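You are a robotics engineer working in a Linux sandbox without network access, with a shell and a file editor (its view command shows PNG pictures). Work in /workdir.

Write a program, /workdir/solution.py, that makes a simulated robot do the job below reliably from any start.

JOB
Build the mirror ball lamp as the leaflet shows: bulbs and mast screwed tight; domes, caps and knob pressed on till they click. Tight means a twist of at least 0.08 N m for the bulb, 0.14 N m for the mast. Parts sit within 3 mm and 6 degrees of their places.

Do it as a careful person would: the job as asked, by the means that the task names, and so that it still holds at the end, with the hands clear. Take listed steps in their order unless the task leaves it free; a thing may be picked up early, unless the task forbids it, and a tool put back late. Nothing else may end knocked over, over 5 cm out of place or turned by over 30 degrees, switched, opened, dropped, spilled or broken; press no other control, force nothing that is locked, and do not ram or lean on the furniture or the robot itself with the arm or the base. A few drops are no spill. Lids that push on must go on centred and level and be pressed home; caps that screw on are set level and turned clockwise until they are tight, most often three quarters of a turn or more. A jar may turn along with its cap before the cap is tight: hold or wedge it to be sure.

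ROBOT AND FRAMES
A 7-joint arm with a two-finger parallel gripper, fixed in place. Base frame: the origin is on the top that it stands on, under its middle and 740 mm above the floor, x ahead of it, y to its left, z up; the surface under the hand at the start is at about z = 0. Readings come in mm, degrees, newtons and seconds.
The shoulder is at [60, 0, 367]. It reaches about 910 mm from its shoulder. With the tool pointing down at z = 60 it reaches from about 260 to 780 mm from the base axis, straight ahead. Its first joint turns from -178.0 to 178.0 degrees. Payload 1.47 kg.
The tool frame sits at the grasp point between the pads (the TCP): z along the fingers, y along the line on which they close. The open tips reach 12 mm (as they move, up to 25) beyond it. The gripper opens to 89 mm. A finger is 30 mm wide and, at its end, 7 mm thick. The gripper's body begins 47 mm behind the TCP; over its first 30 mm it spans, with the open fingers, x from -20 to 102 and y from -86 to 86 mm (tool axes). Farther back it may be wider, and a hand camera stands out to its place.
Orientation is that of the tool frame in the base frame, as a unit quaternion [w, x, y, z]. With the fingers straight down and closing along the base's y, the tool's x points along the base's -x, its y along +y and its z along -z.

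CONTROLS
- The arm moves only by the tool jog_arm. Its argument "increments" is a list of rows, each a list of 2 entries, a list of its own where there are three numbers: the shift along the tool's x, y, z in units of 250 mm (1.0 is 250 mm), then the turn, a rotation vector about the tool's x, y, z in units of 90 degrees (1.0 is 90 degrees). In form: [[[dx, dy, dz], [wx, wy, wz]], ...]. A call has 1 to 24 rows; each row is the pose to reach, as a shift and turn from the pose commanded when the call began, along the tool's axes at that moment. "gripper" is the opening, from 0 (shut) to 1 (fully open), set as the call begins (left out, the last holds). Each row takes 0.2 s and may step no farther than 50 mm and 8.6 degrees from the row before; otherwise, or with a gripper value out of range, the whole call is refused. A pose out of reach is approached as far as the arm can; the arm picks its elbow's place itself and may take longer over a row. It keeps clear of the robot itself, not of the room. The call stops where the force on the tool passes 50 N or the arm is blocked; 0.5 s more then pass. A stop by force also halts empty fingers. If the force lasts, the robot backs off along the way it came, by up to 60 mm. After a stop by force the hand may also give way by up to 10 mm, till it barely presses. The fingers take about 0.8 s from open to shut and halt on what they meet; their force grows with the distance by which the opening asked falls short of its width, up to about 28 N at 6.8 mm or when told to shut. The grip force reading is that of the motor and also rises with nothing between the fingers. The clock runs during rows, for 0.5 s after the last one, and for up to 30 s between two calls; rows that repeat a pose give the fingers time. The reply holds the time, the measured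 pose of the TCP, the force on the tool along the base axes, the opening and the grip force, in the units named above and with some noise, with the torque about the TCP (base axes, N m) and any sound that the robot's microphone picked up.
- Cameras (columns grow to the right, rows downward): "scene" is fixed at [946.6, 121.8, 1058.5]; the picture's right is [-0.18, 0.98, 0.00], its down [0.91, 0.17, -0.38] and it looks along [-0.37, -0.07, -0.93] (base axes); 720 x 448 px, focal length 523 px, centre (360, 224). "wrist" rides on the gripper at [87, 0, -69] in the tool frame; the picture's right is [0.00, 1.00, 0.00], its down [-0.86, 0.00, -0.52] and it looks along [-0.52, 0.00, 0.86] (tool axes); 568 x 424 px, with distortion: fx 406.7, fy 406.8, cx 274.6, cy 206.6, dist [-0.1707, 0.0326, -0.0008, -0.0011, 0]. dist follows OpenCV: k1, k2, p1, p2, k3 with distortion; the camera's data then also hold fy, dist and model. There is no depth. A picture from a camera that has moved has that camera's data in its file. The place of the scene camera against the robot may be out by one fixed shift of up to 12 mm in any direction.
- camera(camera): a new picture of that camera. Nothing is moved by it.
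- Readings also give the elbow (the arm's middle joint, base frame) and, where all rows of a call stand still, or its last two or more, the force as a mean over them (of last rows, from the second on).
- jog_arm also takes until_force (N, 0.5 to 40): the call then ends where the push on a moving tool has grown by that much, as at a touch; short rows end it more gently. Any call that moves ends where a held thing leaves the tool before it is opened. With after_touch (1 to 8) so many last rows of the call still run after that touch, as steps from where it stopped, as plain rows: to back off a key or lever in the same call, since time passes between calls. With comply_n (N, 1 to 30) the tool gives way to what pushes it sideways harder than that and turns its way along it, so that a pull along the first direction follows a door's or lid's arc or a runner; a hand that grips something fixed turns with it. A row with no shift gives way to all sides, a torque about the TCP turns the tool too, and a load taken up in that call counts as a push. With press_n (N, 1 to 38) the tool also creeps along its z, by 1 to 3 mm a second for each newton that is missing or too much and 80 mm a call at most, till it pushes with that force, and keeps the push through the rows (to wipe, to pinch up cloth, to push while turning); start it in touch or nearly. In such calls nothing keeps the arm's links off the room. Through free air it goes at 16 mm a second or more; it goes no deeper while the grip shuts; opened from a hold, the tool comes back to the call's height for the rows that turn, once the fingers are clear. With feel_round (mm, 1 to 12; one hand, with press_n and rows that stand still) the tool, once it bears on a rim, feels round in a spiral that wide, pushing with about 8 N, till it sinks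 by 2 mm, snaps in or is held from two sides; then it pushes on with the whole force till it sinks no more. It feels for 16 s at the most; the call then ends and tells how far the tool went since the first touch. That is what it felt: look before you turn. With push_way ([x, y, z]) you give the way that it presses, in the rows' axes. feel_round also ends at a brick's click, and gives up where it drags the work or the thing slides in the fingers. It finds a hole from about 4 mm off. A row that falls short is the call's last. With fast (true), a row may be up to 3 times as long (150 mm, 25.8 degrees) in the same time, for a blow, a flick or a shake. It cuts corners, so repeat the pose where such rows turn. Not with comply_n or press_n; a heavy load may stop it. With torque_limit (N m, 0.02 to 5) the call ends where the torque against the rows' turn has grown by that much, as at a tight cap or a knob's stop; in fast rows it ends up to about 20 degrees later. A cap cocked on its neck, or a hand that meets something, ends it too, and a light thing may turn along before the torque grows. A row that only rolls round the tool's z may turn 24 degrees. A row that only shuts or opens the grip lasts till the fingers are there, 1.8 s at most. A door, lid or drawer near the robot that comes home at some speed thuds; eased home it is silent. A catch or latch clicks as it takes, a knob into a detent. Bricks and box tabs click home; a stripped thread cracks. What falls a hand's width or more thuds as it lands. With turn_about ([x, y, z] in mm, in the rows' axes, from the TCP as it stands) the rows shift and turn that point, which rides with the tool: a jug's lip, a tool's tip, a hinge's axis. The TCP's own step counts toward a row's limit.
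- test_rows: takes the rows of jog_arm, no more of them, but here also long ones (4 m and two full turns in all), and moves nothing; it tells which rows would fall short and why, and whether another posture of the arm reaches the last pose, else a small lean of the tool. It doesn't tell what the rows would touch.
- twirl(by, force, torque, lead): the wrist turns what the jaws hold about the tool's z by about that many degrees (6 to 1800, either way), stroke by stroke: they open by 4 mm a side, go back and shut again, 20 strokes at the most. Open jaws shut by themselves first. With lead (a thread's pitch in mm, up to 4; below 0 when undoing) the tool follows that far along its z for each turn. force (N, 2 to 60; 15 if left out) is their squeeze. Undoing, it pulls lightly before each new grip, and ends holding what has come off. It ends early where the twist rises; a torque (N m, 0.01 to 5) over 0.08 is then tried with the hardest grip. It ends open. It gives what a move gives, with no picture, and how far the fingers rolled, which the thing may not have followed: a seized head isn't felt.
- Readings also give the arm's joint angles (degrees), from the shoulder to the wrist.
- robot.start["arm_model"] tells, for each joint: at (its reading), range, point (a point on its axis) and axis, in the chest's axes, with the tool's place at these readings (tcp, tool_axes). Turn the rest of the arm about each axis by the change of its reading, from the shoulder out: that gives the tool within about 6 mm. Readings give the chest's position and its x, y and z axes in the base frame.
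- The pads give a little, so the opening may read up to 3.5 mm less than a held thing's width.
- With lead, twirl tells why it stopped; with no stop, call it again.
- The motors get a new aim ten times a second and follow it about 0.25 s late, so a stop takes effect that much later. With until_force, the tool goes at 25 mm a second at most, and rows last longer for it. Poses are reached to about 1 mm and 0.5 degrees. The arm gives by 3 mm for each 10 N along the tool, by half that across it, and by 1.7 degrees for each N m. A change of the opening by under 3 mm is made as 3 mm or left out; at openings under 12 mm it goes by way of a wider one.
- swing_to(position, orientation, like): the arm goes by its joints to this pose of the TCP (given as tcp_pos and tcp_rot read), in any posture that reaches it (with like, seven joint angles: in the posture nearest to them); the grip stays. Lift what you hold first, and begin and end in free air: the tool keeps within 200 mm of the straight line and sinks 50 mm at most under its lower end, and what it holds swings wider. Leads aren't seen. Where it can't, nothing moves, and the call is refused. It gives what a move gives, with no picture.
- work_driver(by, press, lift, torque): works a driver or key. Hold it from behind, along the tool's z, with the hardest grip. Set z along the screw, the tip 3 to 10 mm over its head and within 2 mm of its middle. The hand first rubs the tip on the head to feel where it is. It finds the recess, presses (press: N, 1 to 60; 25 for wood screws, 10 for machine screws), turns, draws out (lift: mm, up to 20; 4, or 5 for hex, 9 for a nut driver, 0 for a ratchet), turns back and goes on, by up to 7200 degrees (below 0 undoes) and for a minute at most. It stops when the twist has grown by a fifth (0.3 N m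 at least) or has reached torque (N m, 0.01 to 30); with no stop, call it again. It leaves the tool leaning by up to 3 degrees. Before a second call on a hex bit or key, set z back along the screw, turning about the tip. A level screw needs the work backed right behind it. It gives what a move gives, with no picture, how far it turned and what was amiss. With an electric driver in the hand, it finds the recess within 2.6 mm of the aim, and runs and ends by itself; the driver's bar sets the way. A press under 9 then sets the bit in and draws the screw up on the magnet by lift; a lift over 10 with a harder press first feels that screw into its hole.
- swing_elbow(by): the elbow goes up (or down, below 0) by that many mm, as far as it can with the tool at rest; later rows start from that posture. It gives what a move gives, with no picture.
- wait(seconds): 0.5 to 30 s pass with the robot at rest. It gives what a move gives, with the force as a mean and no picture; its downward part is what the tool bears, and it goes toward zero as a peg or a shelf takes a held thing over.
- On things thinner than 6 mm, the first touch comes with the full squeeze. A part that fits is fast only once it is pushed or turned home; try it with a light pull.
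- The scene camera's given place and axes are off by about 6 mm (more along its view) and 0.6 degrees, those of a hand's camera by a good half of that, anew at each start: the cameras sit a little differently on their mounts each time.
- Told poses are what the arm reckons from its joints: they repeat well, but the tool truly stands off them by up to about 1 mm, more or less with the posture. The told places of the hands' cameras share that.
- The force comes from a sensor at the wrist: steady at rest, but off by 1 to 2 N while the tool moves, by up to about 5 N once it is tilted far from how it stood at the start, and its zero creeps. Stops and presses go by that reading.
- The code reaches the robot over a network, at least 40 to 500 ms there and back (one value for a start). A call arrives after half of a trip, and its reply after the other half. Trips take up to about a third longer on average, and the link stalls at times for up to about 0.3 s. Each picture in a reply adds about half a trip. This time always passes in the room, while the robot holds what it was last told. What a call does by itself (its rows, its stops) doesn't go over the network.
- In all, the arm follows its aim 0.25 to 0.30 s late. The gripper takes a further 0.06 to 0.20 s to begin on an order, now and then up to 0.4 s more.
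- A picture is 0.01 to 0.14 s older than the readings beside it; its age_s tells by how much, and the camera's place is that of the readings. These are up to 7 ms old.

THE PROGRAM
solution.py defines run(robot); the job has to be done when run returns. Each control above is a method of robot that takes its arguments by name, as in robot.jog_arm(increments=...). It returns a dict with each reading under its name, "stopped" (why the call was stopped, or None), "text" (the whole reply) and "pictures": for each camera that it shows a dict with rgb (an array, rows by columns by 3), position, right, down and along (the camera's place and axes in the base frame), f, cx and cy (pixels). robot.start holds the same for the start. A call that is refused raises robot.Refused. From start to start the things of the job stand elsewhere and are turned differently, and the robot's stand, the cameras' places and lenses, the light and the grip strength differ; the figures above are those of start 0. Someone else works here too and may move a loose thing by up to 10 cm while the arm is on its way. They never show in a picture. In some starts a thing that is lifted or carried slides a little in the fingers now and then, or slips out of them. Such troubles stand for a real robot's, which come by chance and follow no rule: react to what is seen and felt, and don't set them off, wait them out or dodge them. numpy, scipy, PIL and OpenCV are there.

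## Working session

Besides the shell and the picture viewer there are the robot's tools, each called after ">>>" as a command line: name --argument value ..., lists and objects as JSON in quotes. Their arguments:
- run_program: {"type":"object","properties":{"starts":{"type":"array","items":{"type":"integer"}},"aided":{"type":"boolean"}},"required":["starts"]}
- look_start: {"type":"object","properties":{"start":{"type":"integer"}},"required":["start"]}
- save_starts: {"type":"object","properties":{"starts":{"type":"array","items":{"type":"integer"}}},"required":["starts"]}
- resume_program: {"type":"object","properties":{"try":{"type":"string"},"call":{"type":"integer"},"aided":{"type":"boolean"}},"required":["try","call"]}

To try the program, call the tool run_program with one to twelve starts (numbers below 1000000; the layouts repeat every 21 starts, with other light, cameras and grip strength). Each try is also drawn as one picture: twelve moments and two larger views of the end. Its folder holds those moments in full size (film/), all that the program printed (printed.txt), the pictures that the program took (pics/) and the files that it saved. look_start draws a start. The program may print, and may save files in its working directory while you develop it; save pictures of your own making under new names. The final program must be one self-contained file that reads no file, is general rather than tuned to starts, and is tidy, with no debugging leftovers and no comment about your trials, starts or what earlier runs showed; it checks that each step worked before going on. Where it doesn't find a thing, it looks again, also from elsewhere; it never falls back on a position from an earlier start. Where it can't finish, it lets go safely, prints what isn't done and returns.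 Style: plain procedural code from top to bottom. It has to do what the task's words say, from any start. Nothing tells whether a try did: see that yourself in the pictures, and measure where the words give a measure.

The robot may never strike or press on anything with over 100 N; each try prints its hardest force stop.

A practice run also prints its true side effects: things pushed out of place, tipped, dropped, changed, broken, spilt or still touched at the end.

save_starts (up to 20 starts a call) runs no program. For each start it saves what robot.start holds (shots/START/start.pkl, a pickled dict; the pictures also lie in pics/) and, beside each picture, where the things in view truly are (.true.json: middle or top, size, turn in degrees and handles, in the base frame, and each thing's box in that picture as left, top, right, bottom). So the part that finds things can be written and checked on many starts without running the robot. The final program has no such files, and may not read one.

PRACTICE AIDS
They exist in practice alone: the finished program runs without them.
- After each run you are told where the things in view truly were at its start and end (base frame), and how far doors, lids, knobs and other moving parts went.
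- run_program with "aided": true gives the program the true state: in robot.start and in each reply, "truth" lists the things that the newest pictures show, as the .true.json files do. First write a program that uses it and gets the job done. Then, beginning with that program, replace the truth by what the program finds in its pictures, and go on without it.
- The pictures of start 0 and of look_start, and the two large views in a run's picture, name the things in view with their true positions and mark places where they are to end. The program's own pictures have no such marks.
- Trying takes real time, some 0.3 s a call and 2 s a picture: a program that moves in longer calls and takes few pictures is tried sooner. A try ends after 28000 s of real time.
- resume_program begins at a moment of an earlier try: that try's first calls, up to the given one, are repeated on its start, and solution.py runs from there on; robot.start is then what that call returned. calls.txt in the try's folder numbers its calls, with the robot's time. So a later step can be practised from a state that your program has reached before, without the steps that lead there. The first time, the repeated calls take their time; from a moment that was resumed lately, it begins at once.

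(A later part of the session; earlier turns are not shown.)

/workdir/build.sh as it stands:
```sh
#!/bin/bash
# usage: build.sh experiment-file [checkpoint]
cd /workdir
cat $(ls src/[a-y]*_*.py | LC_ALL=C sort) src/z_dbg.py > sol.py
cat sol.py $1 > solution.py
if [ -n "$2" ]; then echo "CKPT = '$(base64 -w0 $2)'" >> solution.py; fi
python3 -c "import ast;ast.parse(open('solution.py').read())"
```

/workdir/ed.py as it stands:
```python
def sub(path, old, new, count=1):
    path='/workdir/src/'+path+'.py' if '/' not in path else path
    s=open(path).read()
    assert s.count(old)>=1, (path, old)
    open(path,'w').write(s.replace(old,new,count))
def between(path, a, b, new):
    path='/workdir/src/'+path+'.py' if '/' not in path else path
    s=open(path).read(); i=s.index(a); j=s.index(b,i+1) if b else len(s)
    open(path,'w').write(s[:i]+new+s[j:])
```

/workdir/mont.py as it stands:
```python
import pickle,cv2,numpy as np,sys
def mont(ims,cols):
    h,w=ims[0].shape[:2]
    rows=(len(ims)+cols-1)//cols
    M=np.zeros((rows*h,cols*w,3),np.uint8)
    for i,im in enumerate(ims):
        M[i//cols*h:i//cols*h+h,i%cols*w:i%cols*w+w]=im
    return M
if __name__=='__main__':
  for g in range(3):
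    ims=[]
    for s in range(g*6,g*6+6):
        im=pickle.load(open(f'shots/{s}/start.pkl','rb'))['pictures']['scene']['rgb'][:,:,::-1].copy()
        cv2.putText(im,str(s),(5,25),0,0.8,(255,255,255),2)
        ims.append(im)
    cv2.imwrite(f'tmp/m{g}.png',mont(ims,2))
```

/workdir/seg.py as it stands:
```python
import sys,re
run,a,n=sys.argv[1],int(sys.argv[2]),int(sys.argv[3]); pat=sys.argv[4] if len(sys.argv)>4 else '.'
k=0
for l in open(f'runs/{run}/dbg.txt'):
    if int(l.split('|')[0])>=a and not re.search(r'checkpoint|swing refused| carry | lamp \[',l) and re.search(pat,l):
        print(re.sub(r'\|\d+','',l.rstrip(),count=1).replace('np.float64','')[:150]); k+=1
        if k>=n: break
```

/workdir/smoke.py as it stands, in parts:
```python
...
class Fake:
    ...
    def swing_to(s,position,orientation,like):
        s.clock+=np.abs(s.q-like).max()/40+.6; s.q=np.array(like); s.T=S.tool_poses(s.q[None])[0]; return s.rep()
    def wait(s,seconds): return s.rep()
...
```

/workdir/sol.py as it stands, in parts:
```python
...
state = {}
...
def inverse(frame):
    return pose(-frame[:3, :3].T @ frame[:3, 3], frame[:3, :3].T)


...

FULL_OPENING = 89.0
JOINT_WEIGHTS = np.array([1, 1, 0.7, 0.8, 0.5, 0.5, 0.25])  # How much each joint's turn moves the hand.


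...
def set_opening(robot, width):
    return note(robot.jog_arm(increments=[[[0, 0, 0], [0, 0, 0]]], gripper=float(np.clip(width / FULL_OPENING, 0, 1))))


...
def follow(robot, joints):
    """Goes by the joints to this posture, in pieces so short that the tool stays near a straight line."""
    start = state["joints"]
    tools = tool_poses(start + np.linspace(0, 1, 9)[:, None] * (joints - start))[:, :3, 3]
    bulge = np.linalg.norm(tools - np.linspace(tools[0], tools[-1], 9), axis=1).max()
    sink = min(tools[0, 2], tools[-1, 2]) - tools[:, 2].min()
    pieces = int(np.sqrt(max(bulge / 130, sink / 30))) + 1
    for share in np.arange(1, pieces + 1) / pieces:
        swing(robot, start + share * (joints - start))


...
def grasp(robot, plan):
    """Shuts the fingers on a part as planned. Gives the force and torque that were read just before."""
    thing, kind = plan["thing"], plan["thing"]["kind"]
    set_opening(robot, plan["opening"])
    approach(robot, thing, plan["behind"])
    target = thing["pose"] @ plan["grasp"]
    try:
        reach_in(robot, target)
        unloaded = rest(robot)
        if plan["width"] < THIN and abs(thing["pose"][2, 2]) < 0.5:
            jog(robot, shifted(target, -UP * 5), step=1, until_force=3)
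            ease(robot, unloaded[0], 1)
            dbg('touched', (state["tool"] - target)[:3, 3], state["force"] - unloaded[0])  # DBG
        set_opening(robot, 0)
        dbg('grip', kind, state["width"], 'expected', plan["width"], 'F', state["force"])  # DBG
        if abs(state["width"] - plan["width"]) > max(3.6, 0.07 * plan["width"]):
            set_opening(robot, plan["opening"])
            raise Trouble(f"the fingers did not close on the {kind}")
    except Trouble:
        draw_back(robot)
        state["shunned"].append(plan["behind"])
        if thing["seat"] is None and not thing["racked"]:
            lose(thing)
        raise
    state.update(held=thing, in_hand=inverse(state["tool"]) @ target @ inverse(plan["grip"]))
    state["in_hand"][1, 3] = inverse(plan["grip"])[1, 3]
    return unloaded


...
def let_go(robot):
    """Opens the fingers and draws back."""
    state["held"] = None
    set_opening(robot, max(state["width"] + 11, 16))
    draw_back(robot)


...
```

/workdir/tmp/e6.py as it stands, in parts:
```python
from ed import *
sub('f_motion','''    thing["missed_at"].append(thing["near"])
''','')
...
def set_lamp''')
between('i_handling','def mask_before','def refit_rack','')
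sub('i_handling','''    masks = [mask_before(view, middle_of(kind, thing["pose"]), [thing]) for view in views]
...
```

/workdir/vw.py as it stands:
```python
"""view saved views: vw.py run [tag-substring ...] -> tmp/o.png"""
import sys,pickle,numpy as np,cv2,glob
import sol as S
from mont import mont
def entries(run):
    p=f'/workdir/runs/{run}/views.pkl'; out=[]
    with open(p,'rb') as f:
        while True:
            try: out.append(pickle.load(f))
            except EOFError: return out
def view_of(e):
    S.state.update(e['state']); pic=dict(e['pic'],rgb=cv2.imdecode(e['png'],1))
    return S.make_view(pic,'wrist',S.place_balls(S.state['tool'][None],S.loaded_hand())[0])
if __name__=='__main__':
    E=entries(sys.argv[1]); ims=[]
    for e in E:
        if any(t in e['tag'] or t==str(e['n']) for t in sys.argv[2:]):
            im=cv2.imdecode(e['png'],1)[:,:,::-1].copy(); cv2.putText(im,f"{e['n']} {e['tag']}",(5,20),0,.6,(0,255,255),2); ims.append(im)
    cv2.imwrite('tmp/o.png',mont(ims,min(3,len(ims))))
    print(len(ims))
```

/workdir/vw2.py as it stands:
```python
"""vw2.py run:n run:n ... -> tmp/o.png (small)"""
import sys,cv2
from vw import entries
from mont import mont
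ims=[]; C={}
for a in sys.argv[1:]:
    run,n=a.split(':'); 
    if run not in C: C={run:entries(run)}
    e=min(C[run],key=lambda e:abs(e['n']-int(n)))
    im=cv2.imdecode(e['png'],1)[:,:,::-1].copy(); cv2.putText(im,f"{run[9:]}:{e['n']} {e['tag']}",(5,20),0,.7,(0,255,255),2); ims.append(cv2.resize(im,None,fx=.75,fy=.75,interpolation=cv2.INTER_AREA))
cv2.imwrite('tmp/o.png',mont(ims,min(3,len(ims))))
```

```bash
cd /workdir; export PYTHONPATH=.:$PYTHONPATH; python3 vw2.py 041_start156:501 041_start156:503 041_start156:507 041_start156:516 041_start156:537 041_start156:550; sed -n '/^def fit_resting/,/^def detect/p' src/e_finding.py; sed -n '/^def look_closely/,/^def set_lamp/p' src/g_looking.py
```

```text
def fit_resting(views, masks, kind, frame, either_way=True):
    """Fits a part that rests on the table, or less evenly on something else. Tells how well the pictures show it.

    Of several ways in which it may rest, a less common one has to match clearly better.
    """
    if kind == "ball":
        centre = apply(frame, UP * BALL_MIDDLE)
        frame = pose(centre, axes_from(ball_axis(views, masks, frame))) @ pose(-UP * BALL_MIDDLE)
    middle, upright, rise = middle_of(kind, frame), abs(frame[2, 2]) > 0.95, 90 - angle_between(frame[:3, 2], UP)
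    pivot = pose(middle, np.eye(3) if upright else axes_from(UP, frame[:3, 2]))
    spread = [6, 6, 0.2, 0.3, 0.3, 0.01] if upright else [6, 6, 0.2, 0.01, 3 if kind == "bulb" else 0.3, 10]
    raised = (frame - settled(kind, frame, rise, 0))[2, 3]
    floor = min([0.0, *FLOORS.values()], key=lambda height: abs(height - raised))
    rises = [rise] if kind == "ball" else resting_rises(kind, True)
    leaning = np.abs(np.subtract(rises, rise)).min() > (13 if kind == "bulb" else 5)
    guesses = [(settled(kind, frame, other, floor), spread)
               for other in rises if abs(other - rise) < 40 and not leaning]
    if leaning or floor:
        guesses.append((frame, np.maximum(spread, [0, 0, 3, 6 * upright, 6, 0])))
    ways = [np.eye(4)]
    if either_way and on_its_side(kind, frame):
        ways += [pose([0, 0, length_of(kind) * share], turn([1, 0, 0], 180)) for share in (0.92, 1, 1.08)]
    reach, fits = np.clip(4 / min(pixel_size(view, middle) for view in views), 3, 9), []
    for rank, (guess, spread) in enumerate(guesses):
        for way in ways:
            fitted = fit_pose(views, kind, guess @ way, spread, pivot, reach, masks)
            fits.append((fitted, match(views, masks, kind, fitted) - 0.06 * rank))
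    return max(fits, key=lambda fit: fit[1])


def view_matches(views, masks, kind, frame):
    """How well each picture shows the part there, and in which it is wholly in view. A mere speck counts less."""
    edges, colour, share = np.array([likeness(view, kind, frame, mask) for view, mask in zip(views, masks)]).T
    outlines = [cv2.convexHull(project(view, edges_of(kind, frame, view, 1.5)[0]).astype(np.float32)) for view in views]
    size = ramp(np.array([cv2.arcLength(outline, True) for outline in outlines]), -25, 45)
    return edges * (0.4 + 0.6 * ramp(colour, 0.2, 0.8)) * ramp(share, 0.2, 0.8) * size, share > 0.7


def match(views, masks, kind, frame):
    """One number for how well the pictures show the part there; the best two pictures count."""
    scores, whole = view_matches(views, masks, kind, frame)
    return scores.max() if whole.sum() < 2 else np.sort(scores)[-2:] @ [0.3, 0.7]


def detect(views, kind, rises, wanted, base=None):
def look_closely(robot, point):
    """Two pictures of this point from close above it."""
    first = look_at(robot, point, 230, (0, 12, 25))
    return [first, look_at(robot, point, 230, (15, 25), [first])]


def mask_before(view, point, skip):
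    """The mask of the hand and of the things that stand between the camera and this point."""
    eye = view["pose"][:3, 3]
    nearer = [thing for thing in obstacles(skip)
              if np.linalg.norm(apply(thing["pose"], bounds_of(thing["kind"])[0]) - eye) < np.linalg.norm(point - eye)
              and not (thing["kind"] in FLOORS and over(thing, point)[0])]
    return view["hidden"] | silhouettes(view, nearer)


def fit_loose(views, thing, frame, either_way):
    """Fits a part that lies about there to these pictures. Gives its pose and its match."""
    masks = [mask_before(view, middle_of(thing["kind"], frame), [thing]) for view in views]
    return fit_resting(views, masks, thing["kind"], frame, either_way)


def set_lamp(frame):
```

View /workdir/tmp/o.png

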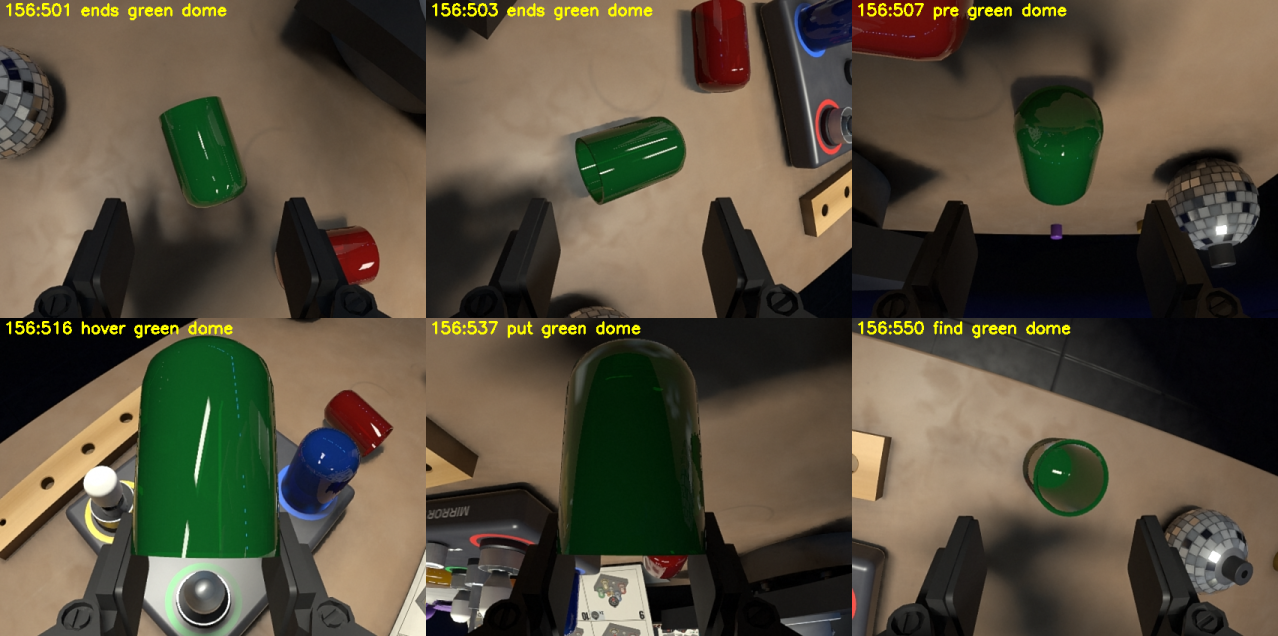

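```bash
cd /workdir; cat > solution.py <<'E'
import numpy as np
def run(robot):
    r=robot.start; p=np.array(r['tcp_pos']); q=r['tcp_rot']
    r=robot.wait(seconds=0.5); t=r['clock']
    for _ in range(3):
        r=robot.wait(seconds=0.5); print('wait',round(r['clock']-t,2)); t=r['clock']
    for d in (10,20,40,60,100,160,300):
        out=[]
        for g in (p+[0,d,0],p,p+[0,d,0],p):
            j=np.array(r['joint angles'])
            r=robot.swing_to(position=g.tolist(),orientation=q,like=r['joint angles']); out.append(round(r['clock']-t,2)); t=r['clock']
        print(d,out,np.abs(j-r['joint angles']).max().round(1))
    print(r['text'])
E
```

```text
(no output)
```

>>> run_program --starts '[0]'

```text
start 0: the program ran to its end; ended at 46 s after 32 calls; force stops 0; side effects: none; picture: runs/042_start0/film.png
truly, at the start (base frame, mm): lamp base middle [518.0, 152.0, 33.0], turned 48.0 degrees; reflector middle [420.0, -124.0, 8.0], turned 40.0 degrees; reflector middle [485.0, -183.0, 8.0], turned -52.0 degrees; reflector middle [348.0, 199.0, 8.0], turned 41.0 degrees; reflector middle [338.0, -225.0, 8.0], turned -22.0 degrees; fuse middle [679.0, 96.0, 21.0], turned 45.0 degrees; collar middle [701.0, 190.0, 7.0], turned 160.0 degrees; mirror ball middle [683.0, 315.0, 45.0], turned 44.0 degrees; bulb middle [605.0, -78.0, 13.0], turned 2.0 degrees; red dome middle [425.0, 295.0, 25.0], turned 68.0 degrees; bulb middle [292.0, -31.0, 13.0], turned 145.0 degrees; yellow dome middle [548.0, 495.0, 25.0], turned -127.0 degrees; bulb middle [700.0, 18.0, 13.0], turned -50.0 degrees; green dome middle [385.0, -2.0, 25.0], turned -13.0 degrees; bulb middle [559.0, -121.0, 13.0], turned -57.0 degrees; blue dome middle [264.0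, -165.0, 25.0], turned 68.0 degrees
truly, at the end (base frame, mm): lamp base middle [518.0, 152.0, 33.0], turned 48.0 degrees; reflector middle [420.0, -124.0, 8.0], turned 40.0 degrees; reflector middle [485.0, -183.0, 8.0], turned -52.0 degrees; reflector middle [348.0, 199.0, 8.0], turned 41.0 degrees; reflector middle [338.0, -225.0, 8.0], turned -22.0 degrees; fuse middle [679.0, 96.0, 21.0], turned 45.0 degrees; collar middle [701.0, 190.0, 7.0], turned 160.0 degrees; mirror ball middle [683.0, 315.0, 45.0], turned 44.0 degrees; bulb middle [605.0, -78.0, 13.0], turned 2.0 degrees; red dome middle [425.0, 295.0, 25.0], turned 68.0 degrees; bulb middle [292.0, -31.0, 13.0], turned 145.0 degrees; yellow dome middle [548.0, 495.0, 25.0], turned -127.0 degrees; bulb middle [700.0, 18.0, 13.0], turned -50.0 degrees; green dome middle [385.0, -2.0, 25.0], turned -13.0 degrees; bulb middle [559.0, -121.0, 13.0], turned -57.0 degrees; blue dome middle [264.0, -165.0, 25.0], turned 68.0 degrees
wait 1.3
wait 1.2
wait 1.2
10 [1.0, 1.1, 1.0, 1.0] 2.7
20 [1.0, 1.1, 1.0, 1.0] 3.4
40 [1.0, 1.1, 1.0, 1.0] 5.1
60 [1.3, 1.9, 1.9, 1.9] 6.2
100 [1.3, 1.1, 2.0, 1.9] 9.7
160 [2.0, 2.1, 2.0, 2.0] 14.8
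300 [2.4, 1.4, 1.5, 2.2] 25.7
clock: 46.0
tcp_pos: [454.5, -88.4, 312.2]
tcp_rot: [0.002, 0.001, 1.0, 0.002]
ft_force: [-0.2, 0.0, 0.1]
ft_torque: [-0.01, -0.03, 0.0]
width: 88.9
grasp_force: 0.0
joint angles: [-76.5, -23.3, 58.1, 131.0, 22.3, 63.5, 149.1]
elbow: [81.9, 97.9, 646.9]
chest position: [-0.0, -0.0, 367.0]
chest axes: [[1.0, 0.0, 0.0], [0.0, 1.0, 0.0], [0.0, 0.0, 1.0]]
```

```bash
cd /workdir; export PYTHONPATH=.:$PYTHONPATH; python3 - <<'E'
from ed import *
sub('f_motion', '''    """Goes by the joints to this posture, in pieces so short that the tool stays near a straight line."""
''', '''    """Goes by the joints to this posture, in pieces so short that the tool stays near a straight line.

    With a part in the hand they are shorter still, so that the hand never gathers the speed to fling it.
    """
''')
sub('f_motion', '''    pieces = int(np.sqrt(max(bulge / 130, sink / 30))) + 1
''', '''    length = np.linalg.norm(np.diff(tools, axis=0), axis=1).sum()
    pieces = int(max(np.sqrt(max(bulge / 130, sink / 30)), length / CARRY_PIECE if state["held"] else 0)) + 1
''')
sub('f_motion', '''FULL_OPENING = 89.0
''', '''FULL_OPENING = 89.0
CARRY_PIECE = 50.0
''')
sub('i_handling', '''    state.update(held=thing, in_hand=inverse(state["tool"]) @ target @ inverse(plan["grip"]))
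''', '''    state.update(held=thing, in_hand=inverse(state["tool"]) @ target @ inverse(plan["grip"]), gripped=state["width"])
''')
sub('i_handling', '''    """Opens the fingers and draws back."""
    state["held"] = None
    set_opening(robot, max(state["width"] + 11, 16))
''', '''    """Opens the fingers, wide enough also for a part that has slid to their root, and draws back."""
    state["held"] = None
    set_opening(robot, max(state["width"], state["gripped"]) + 11)
''')
E
./build.sh empty.py; sed -n '/^def begin/,$p' src/g_looking.py; python3 smoke.py 3 2>&1 | tail -3
```

```text
def begin(robot):
    """Sets up the state from what the robot tells at the start."""
    start = robot.start
    learn_arm(start["arm_model"], np.array(start["chest position"]))
    state.update(held=None, shunned=[], swung=False)
    note(start)
    kinds = ["lamp", "rack", "leaflet"] + [kind for kind, part in PARTS.items() for _ in range(part["count"])]
    things = [dict(kind=kind, pose=None, near=None, seat=None, match=0.7, doubts=0, ends_known=True,
                   racked=kind == "fuse") for kind in kinds]
    state.update(things=things, lamp=things[0], rack=things[1], leaflet=things[2],
                 cast={camera: colour_cast([picture]) for camera, picture in start["pictures"].items()},
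                 told_mount=inverse(state["tool"]) @ told_camera(start["pictures"]["wrist"]))
    state["camera_mount"] = state["told_mount"]
    view = make_view(start["pictures"]["wrist"], "wrist", place_balls(state["tool"][None], loaded_hand())[0])
    hand_and_border = np.pad(view["hidden"][1:-1, 1:-1], 1, constant_values=1).astype(np.uint8)
    state["empty_view"] = dict(lens=view["lens"], dist=view["dist"],
                               hidden=cv2.dilate(hand_and_border, np.ones((61, 61))) > 0)


layout 3
  t 52 clock 624
```

>>> run_program --starts '[168,169,170,171,172,173,174,175,176,177]'

```text
start 168: the program ran to its end; ended at 6869 s after 3327 calls; force stops 0; side effects: none; picture: runs/043_start168/film.png
truly, at the start (base frame, mm): lamp base middle [518.0, 152.0, 33.0], turned 48.0 degrees; reflector middle [420.0, -124.0, 8.0], turned 40.0 degrees; reflector middle [485.0, -183.0, 8.0], turned -52.0 degrees; reflector middle [348.0, 199.0, 8.0], turned 41.0 degrees; reflector middle [338.0, -225.0, 8.0], turned -22.0 degrees; fuse middle [679.0, 96.0, 21.0], turned 45.0 degrees; collar middle [701.0, 190.0, 7.0], turned 160.0 degrees; mirror ball middle [683.0, 315.0, 45.0], turned 44.0 degrees; bulb middle [605.0, -78.0, 13.0], turned 2.0 degrees; red dome middle [425.0, 295.0, 25.0], turned 68.0 degrees; bulb middle [292.0, -31.0, 13.0], turned 145.0 degrees; yellow dome middle [548.0, 495.0, 25.0], turned -127.0 degrees; bulb middle [700.0, 18.0, 13.0], turned -50.0 degrees; green dome middle [385.0, -2.0, 25.0], turned -13.0 degrees; bulb middle [559.0, -121.0, 13.0], turned -57.0 degrees; blue dome middle [264.0, -165.0, 25.0], turned 68.0 degrees
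truly, at the end (base frame, mm): lamp base middle [517.0, 150.0, 33.0], turned 48.0 degrees; mirror ball middle [517.0, 151.0, 150.0], turned -32.0 degrees; red dome middle [511.0, 62.0, 78.0], turned -58.0 degrees; yellow dome middle [605.0, 166.0, 78.0], turned -76.0 degrees; green dome middle [523.0, 239.0, 78.0], turned 92.0 degrees; blue dome middle [430.0, 135.0, 78.0], turned -87.0 degrees; fuse cap middle [467.0, 196.0, 62.0], turned 3.0 degrees; speed knob middle [568.0, 105.0, 53.0], turned -46.0 degrees; mast middle [517.0, 150.0, 128.0], turned 62.0 degrees; tip cap middle [400.0, -177.0, 8.0], turned 0.0 degrees; leaflet middle [277.0, 376.0, 133.0], turned 44.0 degrees; bulb rack middle [595.0, 13.0, 9.0], turned 45.0 degrees
fuse cap: the fuse cap slipped out of the fingers
mast: the top cap slipped out of the fingers
mast: the top cap slipped out of the fingers
ball: the ball is not where it was
top cap: the top cap does not go on
top cap: the top cap does not go on
top cap: the top cap does not go on
top cap: the top cap does not go on
top cap: the top cap does not go on
top cap: the top cap does not go on
top cap: the top cap does not go on
top cap: the top cap does not go on
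top cap: the top cap does not go on
top cap: the top cap does not go on
top cap: the top cap does not go on
top cap: the top cap does not go on
top cap: the top cap does not go on
top cap: the top cap does not go on
top cap: the top cap does not go on
top cap: the top cap does not go on
top cap: the top cap does not go on
top cap: the top cap does not go on
top cap: the top cap does not go on
top cap: the top cap does not go on
Not done: top cap

start 169: the program ran to its end; ended at 1583 s after 932 calls; force stops 0; side effects: none; picture: runs/043_start169/film.png
truly, at the start (base frame, mm): lamp base middle [495.0, 141.0, 33.0], turned 45.0 degrees; reflector middle [456.0, -49.0, 8.0], turned -56.0 degrees; reflector middle [423.0, -232.0, 8.0], turned -168.0 degrees; reflector middle [279.0, -179.0, 8.0], turned 39.0 degrees; reflector middle [399.0, -120.0, 8.0], turned 15.0 degrees; collar middle [664.0, 250.0, 7.0], turned -150.0 degrees; mirror ball middle [688.0, 491.0, 45.0], turned -78.0 degrees; bulb middle [592.0, -70.0, 13.0], turned -24.0 degrees; red dome middle [320.0, 94.0, 38.0], turned 48.0 degrees; bulb middle [687.0, 170.0, 13.0], turned -4.0 degrees; yellow dome middle [801.0, 225.0, 25.0], turned 9.0 degrees; bulb middle [496.0, -175.0, 13.0], turned -27.0 degrees; green dome middle [301.0, -93.0, 38.0], turned 25.0 degrees; bulb middle [593.0, 258.0, 13.0], turned 27.0 degrees; blue dome middle [381.0, 13.0, 25.0], turned -106.0 degrees; fuse cap middle [766.0, 302.0, 14.0], turned 165.0 degrees
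truly, at the end (base frame, mm): lamp base middle [494.0, 142.0, 33.0], turned 45.0 degrees; mirror ball middle [494.0, 142.0, 150.0], turned -169.0 degrees; red dome middle [484.0, 53.0, 78.0], turned 18.0 degrees; yellow dome middle [583.0, 152.0, 78.0], turned -52.0 degrees; green dome middle [505.0, 230.0, 78.0], turned 85.0 degrees; blue dome middle [406.0, 131.0, 78.0], turned 74.0 degrees; fuse cap middle [446.0, 190.0, 62.0], turned 75.0 degrees; speed knob middle [542.0, 93.0, 53.0], turned 91.0 degrees; mast middle [494.0, 142.0, 128.0], turned -54.0 degrees; tip cap middle [494.0, 142.0, 205.0], turned -102.0 degrees; bulb rack middle [617.0, 16.0, 9.0], turned 45.0 degrees; leaflet middle [337.0, 418.0, 133.0], turned 37.0 degrees
The lamp is built.

start 170: the program ran to its end; ended at 3550 s after 1727 calls; force stops 0; side effects: mb bulb on the floor; picture: runs/043_start170/film.png
truly, at the start (base frame, mm): lamp base middle [479.0, 188.0, 33.0], turned -139.0 degrees; reflector middle [268.0, -84.0, 8.0], turned -116.0 degrees; reflector middle [515.0, 18.0, 8.0], turned 159.0 degrees; reflector middle [245.0, 25.0, 8.0], turned -62.0 degrees; reflector middle [438.0, -238.0, 8.0], turned -11.0 degrees; fuse middle [627.0, 6.0, 21.0], turned 50.0 degrees; collar middle [672.0, 313.0, 7.0], turned 132.0 degrees; mirror ball middle [711.0, 227.0, 45.0], turned 37.0 degrees; bulb middle [454.0, -20.0, 13.0], turned -154.0 degrees; red dome middle [240.0, -215.0, 25.0], turned -72.0 degrees; bulb middle [717.0, 41.0, 13.0], turned -77.0 degrees; yellow dome middle [575.0, 360.0, 25.0], turned -77.0 degrees; bulb middle [595.0, 83.0, 13.0], turned -4.0 degrees; green dome middle [381.0, -98.0, 25.0], turned -11.0 degrees; bulb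 middle [650.0, 106.0, 13.0], turned 31.0 degrees; blue dome middle [326.0, -12.0, 25.0], turned -7.0 degrees
truly, at the end (base frame, mm): lamp base middle [476.0, 191.0, 33.0], turned -139.0 degrees; reflector middle [565.0, 196.0, 56.0], turned 86.0 degrees; reflector middle [493.0, 278.0, 56.0], turned 172.0 degrees; reflector middle [459.0, 105.0, 56.0], turned -79.0 degrees; reflector middle [388.0, 187.0, 56.0], turned -4.0 degrees; collar middle [672.0, 313.0, 7.0], turned 132.0 degrees; mirror ball middle [711.0, 227.0, 45.0], turned 37.0 degrees; bulb middle [460.0, 104.0, 77.0], turned -83.0 degrees; red dome middle [240.0, -215.0, 25.0], turned -72.0 degrees; bulb middle [795.0, -167.0, -727.0], turned 4.0 degrees; yellow dome middle [575.0, 360.0, 25.0], turned -77.0 degrees; bulb middle [565.0, 196.0, 77.0], turned -80.0 degrees; green dome middle [381.0, -98.0, 25.0], turned -11.0 degrees; bulb middle [388.0, 187.0, 77.0], turned -119.0 degrees; blue dome middle [326.0, -12.0, 25.0], turned -7.0 degrees; fuse cap middle [521.0, 140.0, 62.0], turned 153.0 degrees
bulb: the bulb slipped out of the fingers
bulb: the bulb is not to be seen
bulb: the bulb is not to be seen
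bulb: the bulb is not to be seen
bulb: the fingers did not close on the bulb
bulb: the fingers did not close on the bulb
bulb: the fingers did not close on the bulb
bulb: the bulb is not to be seen
bulb: the bulb is not to be seen
bulb: the bulb is not to be seen
bulb: the bulb lies otherwise than it seemed
bulb: the fingers did not close on the bulb
bulb: the fingers did not close on the bulb
bulb: the bulb is not to be seen
bulb: the bulb is not to be seen
bulb: the fingers did not close on the bulb
bulb: the fingers did not close on the bulb
bulb: the bulb is not to be seen
bulb: the bulb is not to be seen
bulb: the fingers did not close on the bulb
Not done: bulb, mast, blue dome, green dome, yellow dome, red dome, collar, ball, top cap

start 171: the program ran to its end; ended at 1554 s after 841 calls; force stops 0; side effects: none; picture: runs/043_start171/film.png
truly, at the start (base frame, mm): lamp base middle [318.0, -370.0, 33.0], turned 86.0 degrees; reflector middle [508.0, -654.0, 8.0], turned 147.0 degrees; reflector middle [421.0, -719.0, 8.0], turned 177.0 degrees; reflector middle [394.0, -528.0, 8.0], turned 5.0 degrees; reflector middle [421.0, -650.0, 8.0], turned 162.0 degrees; fuse middle [475.0, -235.0, 21.0], turned 90.0 degrees; mirror ball middle [206.0, -10.0, 45.0], turned 16.0 degrees; bulb middle [505.0, -533.0, 13.0], turned 60.0 degrees; red dome middle [225.0, -562.0, 38.0], turned 97.0 degrees; bulb middle [165.0, -454.0, 13.0], turned -40.0 degrees; yellow dome middle [187.0, -198.0, 25.0], turned -27.0 degrees; bulb middle [497.0, -77.0, 13.0], turned -3.0 degrees; green dome middle [333.0, -629.0, 25.0], turned 42.0 degrees; bulb middle [332.0, -215.0, 13.0], turned -9.0 degrees; blue dome middle [324.0, -533.0, 38.0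], turned 90.0 degrees; fuse cap middle [539.0, -400.0, 14.0], turned 142.0 degrees
truly, at the end (base frame, mm): lamp base middle [317.0, -371.0, 33.0], turned 86.0 degrees; mirror ball middle [316.0, -371.0, 150.0], turned 33.0 degrees; red dome middle [367.0, -444.0, 78.0], turned 138.0 degrees; yellow dome middle [376.0, -304.0, 78.0], turned 28.0 degrees; green dome middle [266.0, -297.0, 78.0], turned -122.0 degrees; blue dome middle [258.0, -437.0, 78.0], turned 116.0 degrees; fuse cap middle [249.0, -366.0, 62.0], turned 79.0 degrees; speed knob middle [385.0, -375.0, 53.0], turned 58.0 degrees; tip cap middle [317.0, -371.0, 205.0], turned -125.0 degrees; leaflet middle [16.0, -446.0, 133.0], turned 91.0 degrees; bulb rack middle [475.0, -352.0, 9.0], turned 90.0 degrees
The lamp is built.

start 172: the program ran to its end; ended at 1923 s after 992 calls; force stops 0; side effects: none; picture: runs/043_start172/film.png
truly, at the start (base frame, mm): lamp base middle [456.0, 80.0, 33.0], turned 150.0 degrees; reflector middle [409.0, -203.0, 8.0], turned 40.0 degrees; reflector middle [337.0, -268.0, 8.0], turned 39.0 degrees; reflector middle [392.0, -300.0, 8.0], turned -29.0 degrees; reflector middle [236.0, -355.0, 8.0], turned -155.0 degrees; fuse middle [665.0, -7.0, 21.0], turned 45.0 degrees; collar middle [752.0, 60.0, 7.0], turned 141.0 degrees; mirror ball middle [620.0, 191.0, 45.0], turned -130.0 degrees; bulb middle [265.0, -133.0, 13.0], turned 41.0 degrees; red dome middle [260.0, 22.0, 25.0], turned -146.0 degrees; bulb middle [723.0, -27.0, 13.0], turned -52.0 degrees; yellow dome middle [739.0, 304.0, 25.0], turned -104.0 degrees; bulb middle [669.0, 113.0, 13.0], turned 35.0 degrees; green dome middle [210.0, -64.0, 38.0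], turned 43.0 degrees; bulb middle [590.0, -189.0, 11.0], turned -45.0 degrees; blue dome middle [356.0, -71.0, 38.0], turned 21.0 degrees
truly, at the end (base frame, mm): lamp base middle [456.0, 79.0, 33.0], turned 150.0 degrees; mirror ball middle [456.0, 79.0, 150.0], turned 128.0 degrees; red dome middle [544.0, 92.0, 78.0], turned 124.0 degrees; yellow dome middle [423.0, 162.0, 78.0], turned 45.0 degrees; green dome middle [368.0, 66.0, 78.0], turned 178.0 degrees; blue dome middle [489.0, -4.0, 78.0], turned 21.0 degrees; fuse cap middle [422.0, 20.0, 62.0], turned 125.0 degrees; speed knob middle [490.0, 138.0, 53.0], turned -163.0 degrees; tip cap middle [456.0, 79.0, 205.0], turned -168.0 degrees; leaflet middle [268.0, 282.0, 133.0], turned 47.0 degrees
red dome: the red dome is not where it was
ball: the ball slipped out of the fingers
ball: the ball slipped out of the fingers
ball: the ball is not where it was
The lamp is built.

start 173: the program ran to its end; ended at 1569 s after 931 calls; force stops 0; side effects: none; picture: runs/043_start173/film.png
truly, at the start (base frame, mm): lamp base middle [460.0, 177.0, 33.0], turned 45.0 degrees; reflector middle [416.0, -124.0, 8.0], turned 109.0 degrees; reflector middle [253.0, -108.0, 8.0], turned -17.0 degrees; reflector middle [261.0, -23.0, 8.0], turned 139.0 degrees; reflector middle [332.0, -44.0, 8.0], turned 54.0 degrees; fuse middle [680.0, 116.0, 21.0], turned 45.0 degrees; collar middle [609.0, 462.0, 7.0], turned 53.0 degrees; mirror ball middle [772.0, 381.0, 45.0], turned 57.0 degrees; bulb middle [216.0, -159.0, 13.0], turned -126.0 degrees; red dome middle [250.0, 139.0, 38.0], turned 29.0 degrees; bulb middle [455.0, -19.0, 13.0], turned -32.0 degrees; yellow dome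 middle [561.0, 368.0, 25.0], turned -148.0 degrees; bulb middle [699.0, 203.0, 13.0], turned 116.0 degrees; green dome middle [335.0, 54.0, 25.0], turned -136.0 degrees; bulb middle [635.0, 295.0, 13.0], turned 35.0 degrees; blue dome middle [335.0, -240.0, 25.0], turned 44.0 degrees
truly, at the end (base frame, mm): lamp base middle [458.0, 176.0, 33.0], turned 45.0 degrees; mirror ball middle [458.0, 177.0, 150.0], turned 50.0 degrees; red dome middle [448.0, 88.0, 78.0], turned -47.0 degrees; yellow dome middle [547.0, 187.0, 78.0], turned -76.0 degrees; green dome middle [469.0, 265.0, 78.0], turned 133.0 degrees; blue dome middle [370.0, 166.0, 78.0], turned 105.0 degrees; fuse cap middle [410.0, 224.0, 62.0], turned -177.0 degrees; speed knob middle [506.0, 128.0, 53.0], turned 65.0 degrees; mast middle [458.0, 176.0, 128.0], turned -38.0 degrees; tip cap middle [458.0, 176.0, 205.0], turned -57.0 degrees; bulb rack middle [596.0, 32.0, 9.0], turned 45.0 degrees; leaflet middle [283.0, 411.0, 133.0], turned 44.0 degrees
reflector: the fingers did not close on the reflector
bulb: the fingers met something on their way to the part
mast: the ball slipped out of the fingers
The lamp is built.

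start 174: the program ran to its end; ended at 1603 s after 858 calls; force stops 0; side effects: none; picture: runs/043_start174/film.png
truly, at the start (base frame, mm): lamp base middle [460.0, 177.0, 33.0], turned 45.0 degrees; reflector middle [417.0, -98.0, 8.0], turned 104.0 degrees; reflector middle [474.0, -140.0, 8.0], turned -12.0 degrees; reflector middle [380.0, -193.0, 8.0], turned 22.0 degrees; reflector middle [223.0, -169.0, 8.0], turned -21.0 degrees; fuse middle [651.0, 143.0, 21.0], turned 47.0 degrees; collar middle [639.0, 21.0, 7.0], turned -34.0 degrees; mirror ball middle [533.0, 360.0, 45.0], turned -5.0 degrees; bulb middle [412.0, 25.0, 13.0], turned 59.0 degrees; red dome middle [245.0, 91.0, 25.0], turned 19.0 degrees; bulb middle [315.0, 221.0, 13.0], turned 42.0 degrees; yellow dome middle [787.0, 234.0, 25.0], turned 93.0 degrees; bulb middle [362.0, -54.0, 13.0], turned 157.0 degrees; green dome middle [263.0, -35.0, 38.0], turned 72.0 degrees; bulb middle [338.0, -125.0, 13.0], turned 39.0 degrees; blue dome middle [323.0, 34.0, 25.0], turned 2.0 degrees
truly, at the end (base frame, mm): lamp base middle [459.0, 177.0, 33.0], turned 45.0 degrees; mirror ball middle [459.0, 177.0, 150.0], turned -53.0 degrees; red dome middle [448.0, 89.0, 78.0], turned -32.0 degrees; yellow dome middle [547.0, 188.0, 78.0], turned -48.0 degrees; green dome middle [469.0, 265.0, 78.0], turned 72.0 degrees; blue dome middle [370.0, 167.0, 78.0], turned 75.0 degrees; fuse cap middle [411.0, 225.0, 62.0], turned -126.0 degrees; speed knob middle [507.0, 129.0, 53.0], turned -123.0 degrees; mast middle [459.0, 177.0, 128.0], turned -55.0 degrees; tip cap middle [459.0, 177.0, 205.0], turned 53.0 degrees; leaflet middle [312.0, 417.0, 133.0], turned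 42.0 degrees; bulb rack middle [573.0, 58.0, 9.0], turned 47.0 degrees
reflector: the fingers did not close on the reflector
The lamp is built.

start 175: the program ran to its end; ended at 1638 s after 914 calls; force stops 0; side effects: none; picture: runs/043_start175/film.png
truly, at the start (base frame, mm): lamp base middle [522.0, 72.0, 33.0], turned -35.0 degrees; reflector middle [490.0, -206.0, 8.0], turned 46.0 degrees; reflector middle [542.0, -244.0, 8.0], turned -87.0 degrees; reflector middle [419.0, -159.0, 8.0], turned 136.0 degrees; reflector middle [478.0, -284.0, 8.0], turned 170.0 degrees; fuse middle [735.0, -7.0, 21.0], turned 45.0 degrees; collar middle [698.0, 306.0, 7.0], turned -151.0 degrees; mirror ball middle [660.0, 203.0, 45.0], turned 44.0 degrees; bulb middle [399.0, -68.0, 13.0], turned 5.0 degrees; red dome middle [339.0, 6.0, 25.0], turned -120.0 degrees; bulb middle [624.0, -211.0, 13.0], turned -60.0 degrees; yellow dome middle [555.0, 360.0, 25.0], turned -105.0 degrees; bulb middle [630.0, -41.0, 13.0], turned -135.0 degrees; green dome middle [352.0, -295.0, 25.0], turned 100.0 degrees; bulb middle [739.0, 61.0, 13.0], turned -65.0 degrees; fuse cap middle [841.0, 300.0, 14.0], turned 48.0 degrees
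truly, at the end (base frame, mm): lamp base middle [521.0, 72.0, 33.0], turned -35.0 degrees; mirror ball middle [521.0, 72.0, 150.0], turned -6.0 degrees; red dome middle [432.0, 67.0, 78.0], turned -81.0 degrees; yellow dome middle [548.0, -13.0, 78.0], turned -95.0 degrees; green dome middle [610.0, 78.0, 78.0], turned -52.0 degrees; blue dome middle [495.0, 157.0, 78.0], turned 100.0 degrees; fuse cap middle [560.0, 128.0, 62.0], turned -77.0 degrees; speed knob middle [483.0, 16.0, 53.0], turned 145.0 degrees; tip cap middle [521.0, 72.0, 205.0], turned 7.0 degrees; leaflet middle [296.0, 217.0, 133.0], turned 42.0 degrees; bulb rack middle [652.0, -89.0, 9.0], turned 45.0 degrees
ball: the ball is not where it was
The lamp is built.

start 176: the program ran to its end; ended at 1687 s after 963 calls; force stops 0; side effects: none; picture: runs/043_start176/film.png
truly, at the start (base frame, mm): lamp base middle [495.0, 141.0, 33.0], turned 45.0 degrees; reflector middle [447.0, -124.0, 8.0], turned -137.0 degrees; reflector middle [324.0, -95.0, 8.0], turned -48.0 degrees; reflector middle [376.0, -161.0, 8.0], turned -179.0 degrees; reflector middle [299.0, 100.0, 8.0], turned -71.0 degrees; fuse middle [707.0, 114.0, 21.0], turned 42.0 degrees; collar middle [716.0, 368.0, 7.0], turned 24.0 degrees; mirror ball middle [813.0, 333.0, 45.0], turned 69.0 degrees; bulb middle [714.0, 36.0, 13.0], turned -89.0 degrees; red dome middle [350.0, 231.0, 25.0], turned 43.0 degrees; bulb middle [336.0, -230.0, 13.0], turned 113.0 degrees; yellow dome middle [627.0, 459.0, 25.0], turned -180.0 degrees; bulb middle [621.0, -41.0, 13.0], turned 156.0 degrees; green dome middle [245.0, -50.0, 38.0], turned 29.0 degrees; bulb middle [671.0, 304.0, 13.0], turned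 32.0 degrees; blue dome middle [390.0, -46.0, 25.0], turned -63.0 degrees
truly, at the end (base frame, mm): lamp base middle [494.0, 141.0, 33.0], turned 45.0 degrees; mirror ball middle [494.0, 141.0, 150.0], turned 141.0 degrees; red dome middle [484.0, 53.0, 78.0], turned -59.0 degrees; yellow dome middle [582.0, 152.0, 78.0], turned -75.0 degrees; green dome middle [504.0, 230.0, 78.0], turned 119.0 degrees; blue dome middle [406.0, 130.0, 78.0], turned 79.0 degrees; fuse cap middle [446.0, 189.0, 62.0], turned 81.0 degrees; speed knob middle [542.0, 93.0, 53.0], turned -15.0 degrees; mast middle [494.0, 141.0, 128.0], turned -44.0 degrees; tip cap middle [494.0, 141.0, 205.0], turned -24.0 degrees; bulb rack middle [619.0, 36.0, 9.0], turned 42.0 degrees; leaflet middle [325.0, 419.0, 133.0], turned 44.0 degrees
reflector: the fingers did not close on the reflector
blue dome: there is no way to set the blue dome down
ball: the fingers did not close on the ball
The lamp is built.

start 177: the program ran to its end; ended at 1711 s after 946 calls; force stops 0; side effects: none; picture: runs/043_start177/film.png
truly, at the start (base frame, mm): lamp base middle [460.0, 106.0, 33.0], turned 45.0 degrees; reflector middle [442.0, -227.0, 8.0], turned -85.0 degrees; reflector middle [385.0, -277.0, 8.0], turned -62.0 degrees; reflector middle [245.0, 76.0, 8.0], turned -174.0 degrees; fuse middle [676.0, 121.0, 21.0], turned 49.0 degrees; collar middle [806.0, 205.0, 7.0], turned 67.0 degrees; mirror ball middle [646.0, 443.0, 45.0], turned 43.0 degrees; bulb middle [335.0, -241.0, 13.0], turned 134.0 degrees; red dome middle [286.0, -4.0, 25.0], turned -58.0 degrees; bulb middle [701.0, 18.0, 13.0], turned 111.0 degrees; yellow dome middle [494.0, 302.0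, 25.0], turned 178.0 degrees; bulb middle [755.0, 153.0, 13.0], turned 152.0 degrees; green dome middle [258.0, -130.0, 25.0], turned 47.0 degrees; bulb middle [496.0, -174.0, 13.0], turned -21.0 degrees; blue dome middle [407.0, -141.0, 25.0], turned 136.0 degrees; fuse cap middle [598.0, 207.0, 14.0], turned 172.0 degrees
truly, at the end (base frame, mm): lamp base middle [460.0, 106.0, 33.0], turned 45.0 degrees; collar middle [460.0, 106.0, 99.0], turned -2.0 degrees; mirror ball middle [460.0, 105.0, 150.0], turned 143.0 degrees; red dome middle [449.0, 17.0, 78.0], turned -15.0 degrees; yellow dome middle [548.0, 116.0, 78.0], turned -56.0 degrees; green dome middle [470.0, 194.0, 78.0], turned -133.0 degrees; blue dome middle [371.0, 95.0, 78.0], turned 63.0 degrees; fuse cap middle [412.0, 154.0, 62.0], turned 157.0 degrees; speed knob middle [508.0, 58.0, 53.0], turned -136.0 degrees; mast middle [460.0, 106.0, 128.0], turned -55.0 degrees; tip cap middle [460.0, 106.0, 205.0], turned -11.0 degrees; bulb rack middle [599.0, 32.0, 9.0], turned 49.0 degrees; leaflet middle [282.0, 368.0, 133.0], turned 51.0 degrees
green dome: the green dome slipped out of the fingers
The lamp is built.
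```

```bash
cd /workdir; for f in $(grep -l "slipped out" runs/043_start*/dbg.txt); do echo "## $f"; grep -B4 -A3 "slipped out" $f | cut -c1-170 | grep -v "refit\|checkpoint"; done 2>/dev/null | head -120
```

```text
## runs/043_start168/dbg.txt
123|242 grip fuse cap 23.6 expected 24.0 F [-1.8,-0.9,-0.3]
124|244 carry 2.5
125|246    . z 106.0 F [-1.5,-0.7,-0.2] T [0.08,-0.2,0.09] w 0.0 {'stopped': 'the held thing left the tool'}
126|249    . z 106.1 F [-1.5,-0.7,-0.2] T [0.08,-0.19,0.09] w 0.0 {'stopped': 'the held thing left the tool'}
126|249 TROUBLE the fuse cap slipped out of the fingers
130|256 assign fuse cap [0.84] [906.3,378.7,13.2] err -
136|267 close fuse cap 0.91 [906.3,379.6,13.2] err -
--
635|1420 grip top cap 15.9 expected 16.0 F [-2.1,0.1,0.7]
636|1422 carry 1.5
638|1424    . z 87.8 F [-2.0,-0.3,0.8] T [-0.01,-0.24,-0.03] w 0.0 {'stopped': 'the held thing left the tool'}
639|1427    . z 87.7 F [-2.0,-0.2,0.9] T [-0.04,-0.23,-0.04] w 0.0 {'stopped': 'the held thing left the tool'}
639|1427 TROUBLE the top cap slipped out of the fingers
643|1433 assign top cap [0.95] [789.4,282.0,8.7] err -
648|1443 close top cap 0.9 [789.9,282.7,8.8] err -
--
656|1462 grip top cap 15.9 expected 16.0 F [-2.0,-0.1,0.9]
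657|1464 carry 1.3
661|1471    . z 126.7 F [-2.0,-0.2,1.1] T [0.05,-0.23,0.03] w 0.0 {'stopped': 'the held thing left the tool'}
662|1473    . z 126.7 F [-2.1,-0.2,1.0] T [0.04,-0.25,0.04] w 0.0 {'stopped': 'the held thing left the tool'}
662|1473 TROUBLE the top cap slipped out of the fingers
666|1479 assign top cap [0.83] [550.2,319.3,8.0] err -
670|1488 close top cap 0.85 [549.9,319.5,8.0] err -
## runs/043_start170/dbg.txt
413|846 grip bulb 25.5 expected 25.6 F [-0.2,0.9,-0.1]
414|848 carry 3.8
416|851    . z 136.8 F [-0.8,1.4,-0.4] T [-0.12,-0.13,-0.14] w 0.0 {'stopped': 'the held thing left the tool','heard': 'thud,thud,thud,thud'}
417|853    . z 136.3 F [-0.3,1.2,-0.4] T [-0.12,-0.08,-0.12] w 0.0 {'stopped': 'the held thing left the tool','heard': 'thud'}
417|853 TROUBLE the bulb slipped out of the fingers
421|859 assign bulb [0.29] [677.9,-55.1,13.5] err -
421|859 assign bulb [0.29] [635.8,-97.9,13.5] err -
## runs/043_start172/dbg.txt
812|1639 grip ball 20.1 expected 20.0 F [0.7,-0.2,0.2]
813|1640 carry 1.8
814|1641    . z 161.2 F [0.9,0.1,0.1] T [-0.02,0.13,-0.01] w 0.0 {'stopped': 'the held thing left the tool'}
815|1644    . z 161.3 F [0.7,0.1,0.2] T [-0.03,0.11,-0.01] w 0.0 {'stopped': 'the held thing left the tool'}
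815|1644 TROUBLE the ball slipped out of the fingers
819|1649 assign ball [0.61] [670.9,200.7,42.4] err -
823|1657 close ball 0.58 [671.3,200.8,42.9] err -
--
823|1657 rearrange c3.0/sl50/tilt11/o11 True
831|1674 grip ball 74.8 expected 78.0 F [0.4,0.3,0.6]
832|1676    . z 104.2 F [0.2,-0.2,0.4] T [0.01,0.05,-0.03] w 21.8 {'stopped': 'row 4: the held thing left the tool'}
832|1676 TROUBLE the ball slipped out of the fingers
836|1681 assign ball [0.65] [719.7,223.5,35.7] err -
840|1689 close ball 0.63 [720.0,223.3,35.7] err -
## runs/043_start173/dbg.txt
458|866 rearrange c3.1/sl20/tilt20/o18 True
468|880 grip ball 18.2 expected 20.0 F [0.8,-0.2,-0.4]
469|881    . z 163.0 F [0.2,-0.1,-0.2] T [0.0,0.01,-0.01] w 0.0 {'stopped': 'row 4: the held thing left the tool'}
469|881 TROUBLE the ball slipped out of the fingers
473|886 assign ball [0.65] [757.2,350.7,45.5] err -
477|893 close ball 0.63 [756.4,351.6,45.4] err -
## runs/043_start177/dbg.txt
657|1297 grip green dome 50.4 expected 50.0 F [0.2,1.5,-0.7]
658|1299 carry 3.2
660|1302    . z 138.0 F [-0.2,1.6,-1.1] T [-0.3,0.0,0.1] w 4.4 {'stopped': 'the held thing left the tool','heard': 'thud'}
661|1304    . z 138.0 F [-0.2,1.6,-1.0] T [-0.29,-0.02,0.11] w 0.0 {'stopped': 'the held thing left the tool'}
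661|1304 TROUBLE the green dome slipped out of the fingers
665|1310 assign green dome [0.52] [403.2,-238.8,25.0] err -
669|1315 close green dome 0.68 [402.9,-238.7,25.0] err -
```

```bash
cd /workdir; python3 seg.py 043_start168 662 34 | cut -c1-170 | grep -v "seated\|twirled\|fingers rolled"; echo ...; grep -n "===== top cap" runs/043_start168/dbg.txt | head -8; python3 - <<'E'
from vw import entries
print([(e['n'],e['tag']) for e in entries('043_start168') if 660<e['n']<1500 and 'top cap' in e['tag']][:40])
E
```

```text
662    . z 126.7 F [-2.1,-0.2,1.0] T [0.04,-0.25,0.04] w 0.0 {'stopped': 'the held thing left the tool'}
662 TROUBLE the top cap slipped out of the fingers
666 assign top cap [0.83] [550.2,319.3,8.0] err -
670 close top cap 0.85 [549.9,319.5,8.0] err -
670 found top cap 0.85 [549.9,319.5,8.0] err -
670 ===== mast c7.4/sl-40/tilt54/o18 421.8
676 refit mast [-0.86,0.37,-0.0] turn 0.34 score 0.55 of 0.67 err -
680 grip mast 14.0 expected 14.0 F [-2.5,-0.8,0.6]
699 held mast foot [0.2,-0.1,-1.5] turn 0.61 [0.83,0.71,0.71,0.39,0.68,0.68,0.64,0.55] err -
702    . z 102.3 F [-0.5,3.1,1.6] T [0.15,-0.09,0.03] w 14.0 {'stopped': 'row 11: touch'}
706 down [1.5,1.0,49.4] [-0.1,0.9,0.8]
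719 nut c8.1/sl-30/tilt30/o18
730 grip mast 29.6 expected 30.0 F [0.3,3.5,1.1]
731 twist 0.07 [2.1,2.9,0.2]
732 twist 0.11 [0.5,3.8,0.2]
733 twist 0.15 [0.2,3.2,0.2]
734 twist 0.16 [0.3,3.6,0.1]
735 twist 0.2 [0.5,4.0,0.3]
736 twist 0.19 [0.3,4.2,0.1]
737 twist 0.21 [0.7,3.9,0.3]
738 twist 0.24 [0.5,3.6,0.1]
739 twist 0.21 [-0.2,3.4,0.2]
740 twist 0.21 [0.3,3.6,0.2]
741 twist 0.19 [0.4,4.2,0.1]
742 twist 0.15 [0.3,3.1,0.1]
743 twist 0.09 [0.3,3.7,0.2]
744 twist 0.11 [1.6,3.5,0.4]
752 refit blue dome [1.1,-0.1,-0.0] turn 0.35 score 0.62 of 0.53 err -
752 ===== blue dome c6.9/sl-30/tilt60/o18 310.7
...
390:1096|2302 ===== top cap c8.1/sl80/tilt10/o18 636.0
444:1204|2526 ===== top cap c8.0/sl80/tilt10/o18 438.7
498:1314|2753 ===== top cap c8.0/sl80/tilt10/o18 437.9
552:1427|2982 ===== top cap c8.0/sl80/tilt10/o18 438.9
606:1542|3213 ===== top cap c8.0/sl80/tilt10/o18 438.3
660:1656|3444 ===== top cap c8.0/sl80/tilt10/o18 438.4
714:1772|3678 ===== top cap c8.0/sl80/tilt10/o18 437.9
768:1877|3898 ===== top cap c8.0/sl80/tilt10/o18 438.5
[(664, 'pre top cap'), (666, 'pre top cap'), (668, 'find top cap'), (670, 'find top cap'), (1100, 'pre top cap'), (1115, 'hover top cap'), (1119, 'hover top cap'), (1123, 'hover top cap'), (1136, 'hover top cap'), (1140, 'hover top cap'), (1144, 'hover top cap'), (1159, 'hover top cap'), (1164, 'hover top cap'), (1168, 'hover top cap'), (1191, 'put top cap'), (1198, 'put top cap'), (1200, 'put top cap'), (1202, 'find top cap'), (1204, 'find top cap'), (1207, 'pre top cap'), (1226, 'hover top cap'), (1230, 'hover top cap'), (1234, 'hover top cap'), (1244, 'hover top cap'), (1248, 'hover top cap'), (1252, 'hover top cap'), (1266, 'hover top cap'), (1270, 'hover top cap'), (1274, 'hover top cap'), (1301, 'put top cap'), (1308, 'put top cap'), (1310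, 'put top cap'), (1312, 'find top cap'), (1314, 'find top cap'), (1317, 'pre top cap'), (1336, 'hover top cap'), (1340, 'hover top cap'), (1344, 'hover top cap'), (1356, 'hover top cap'), (1360, 'hover top cap')]
```

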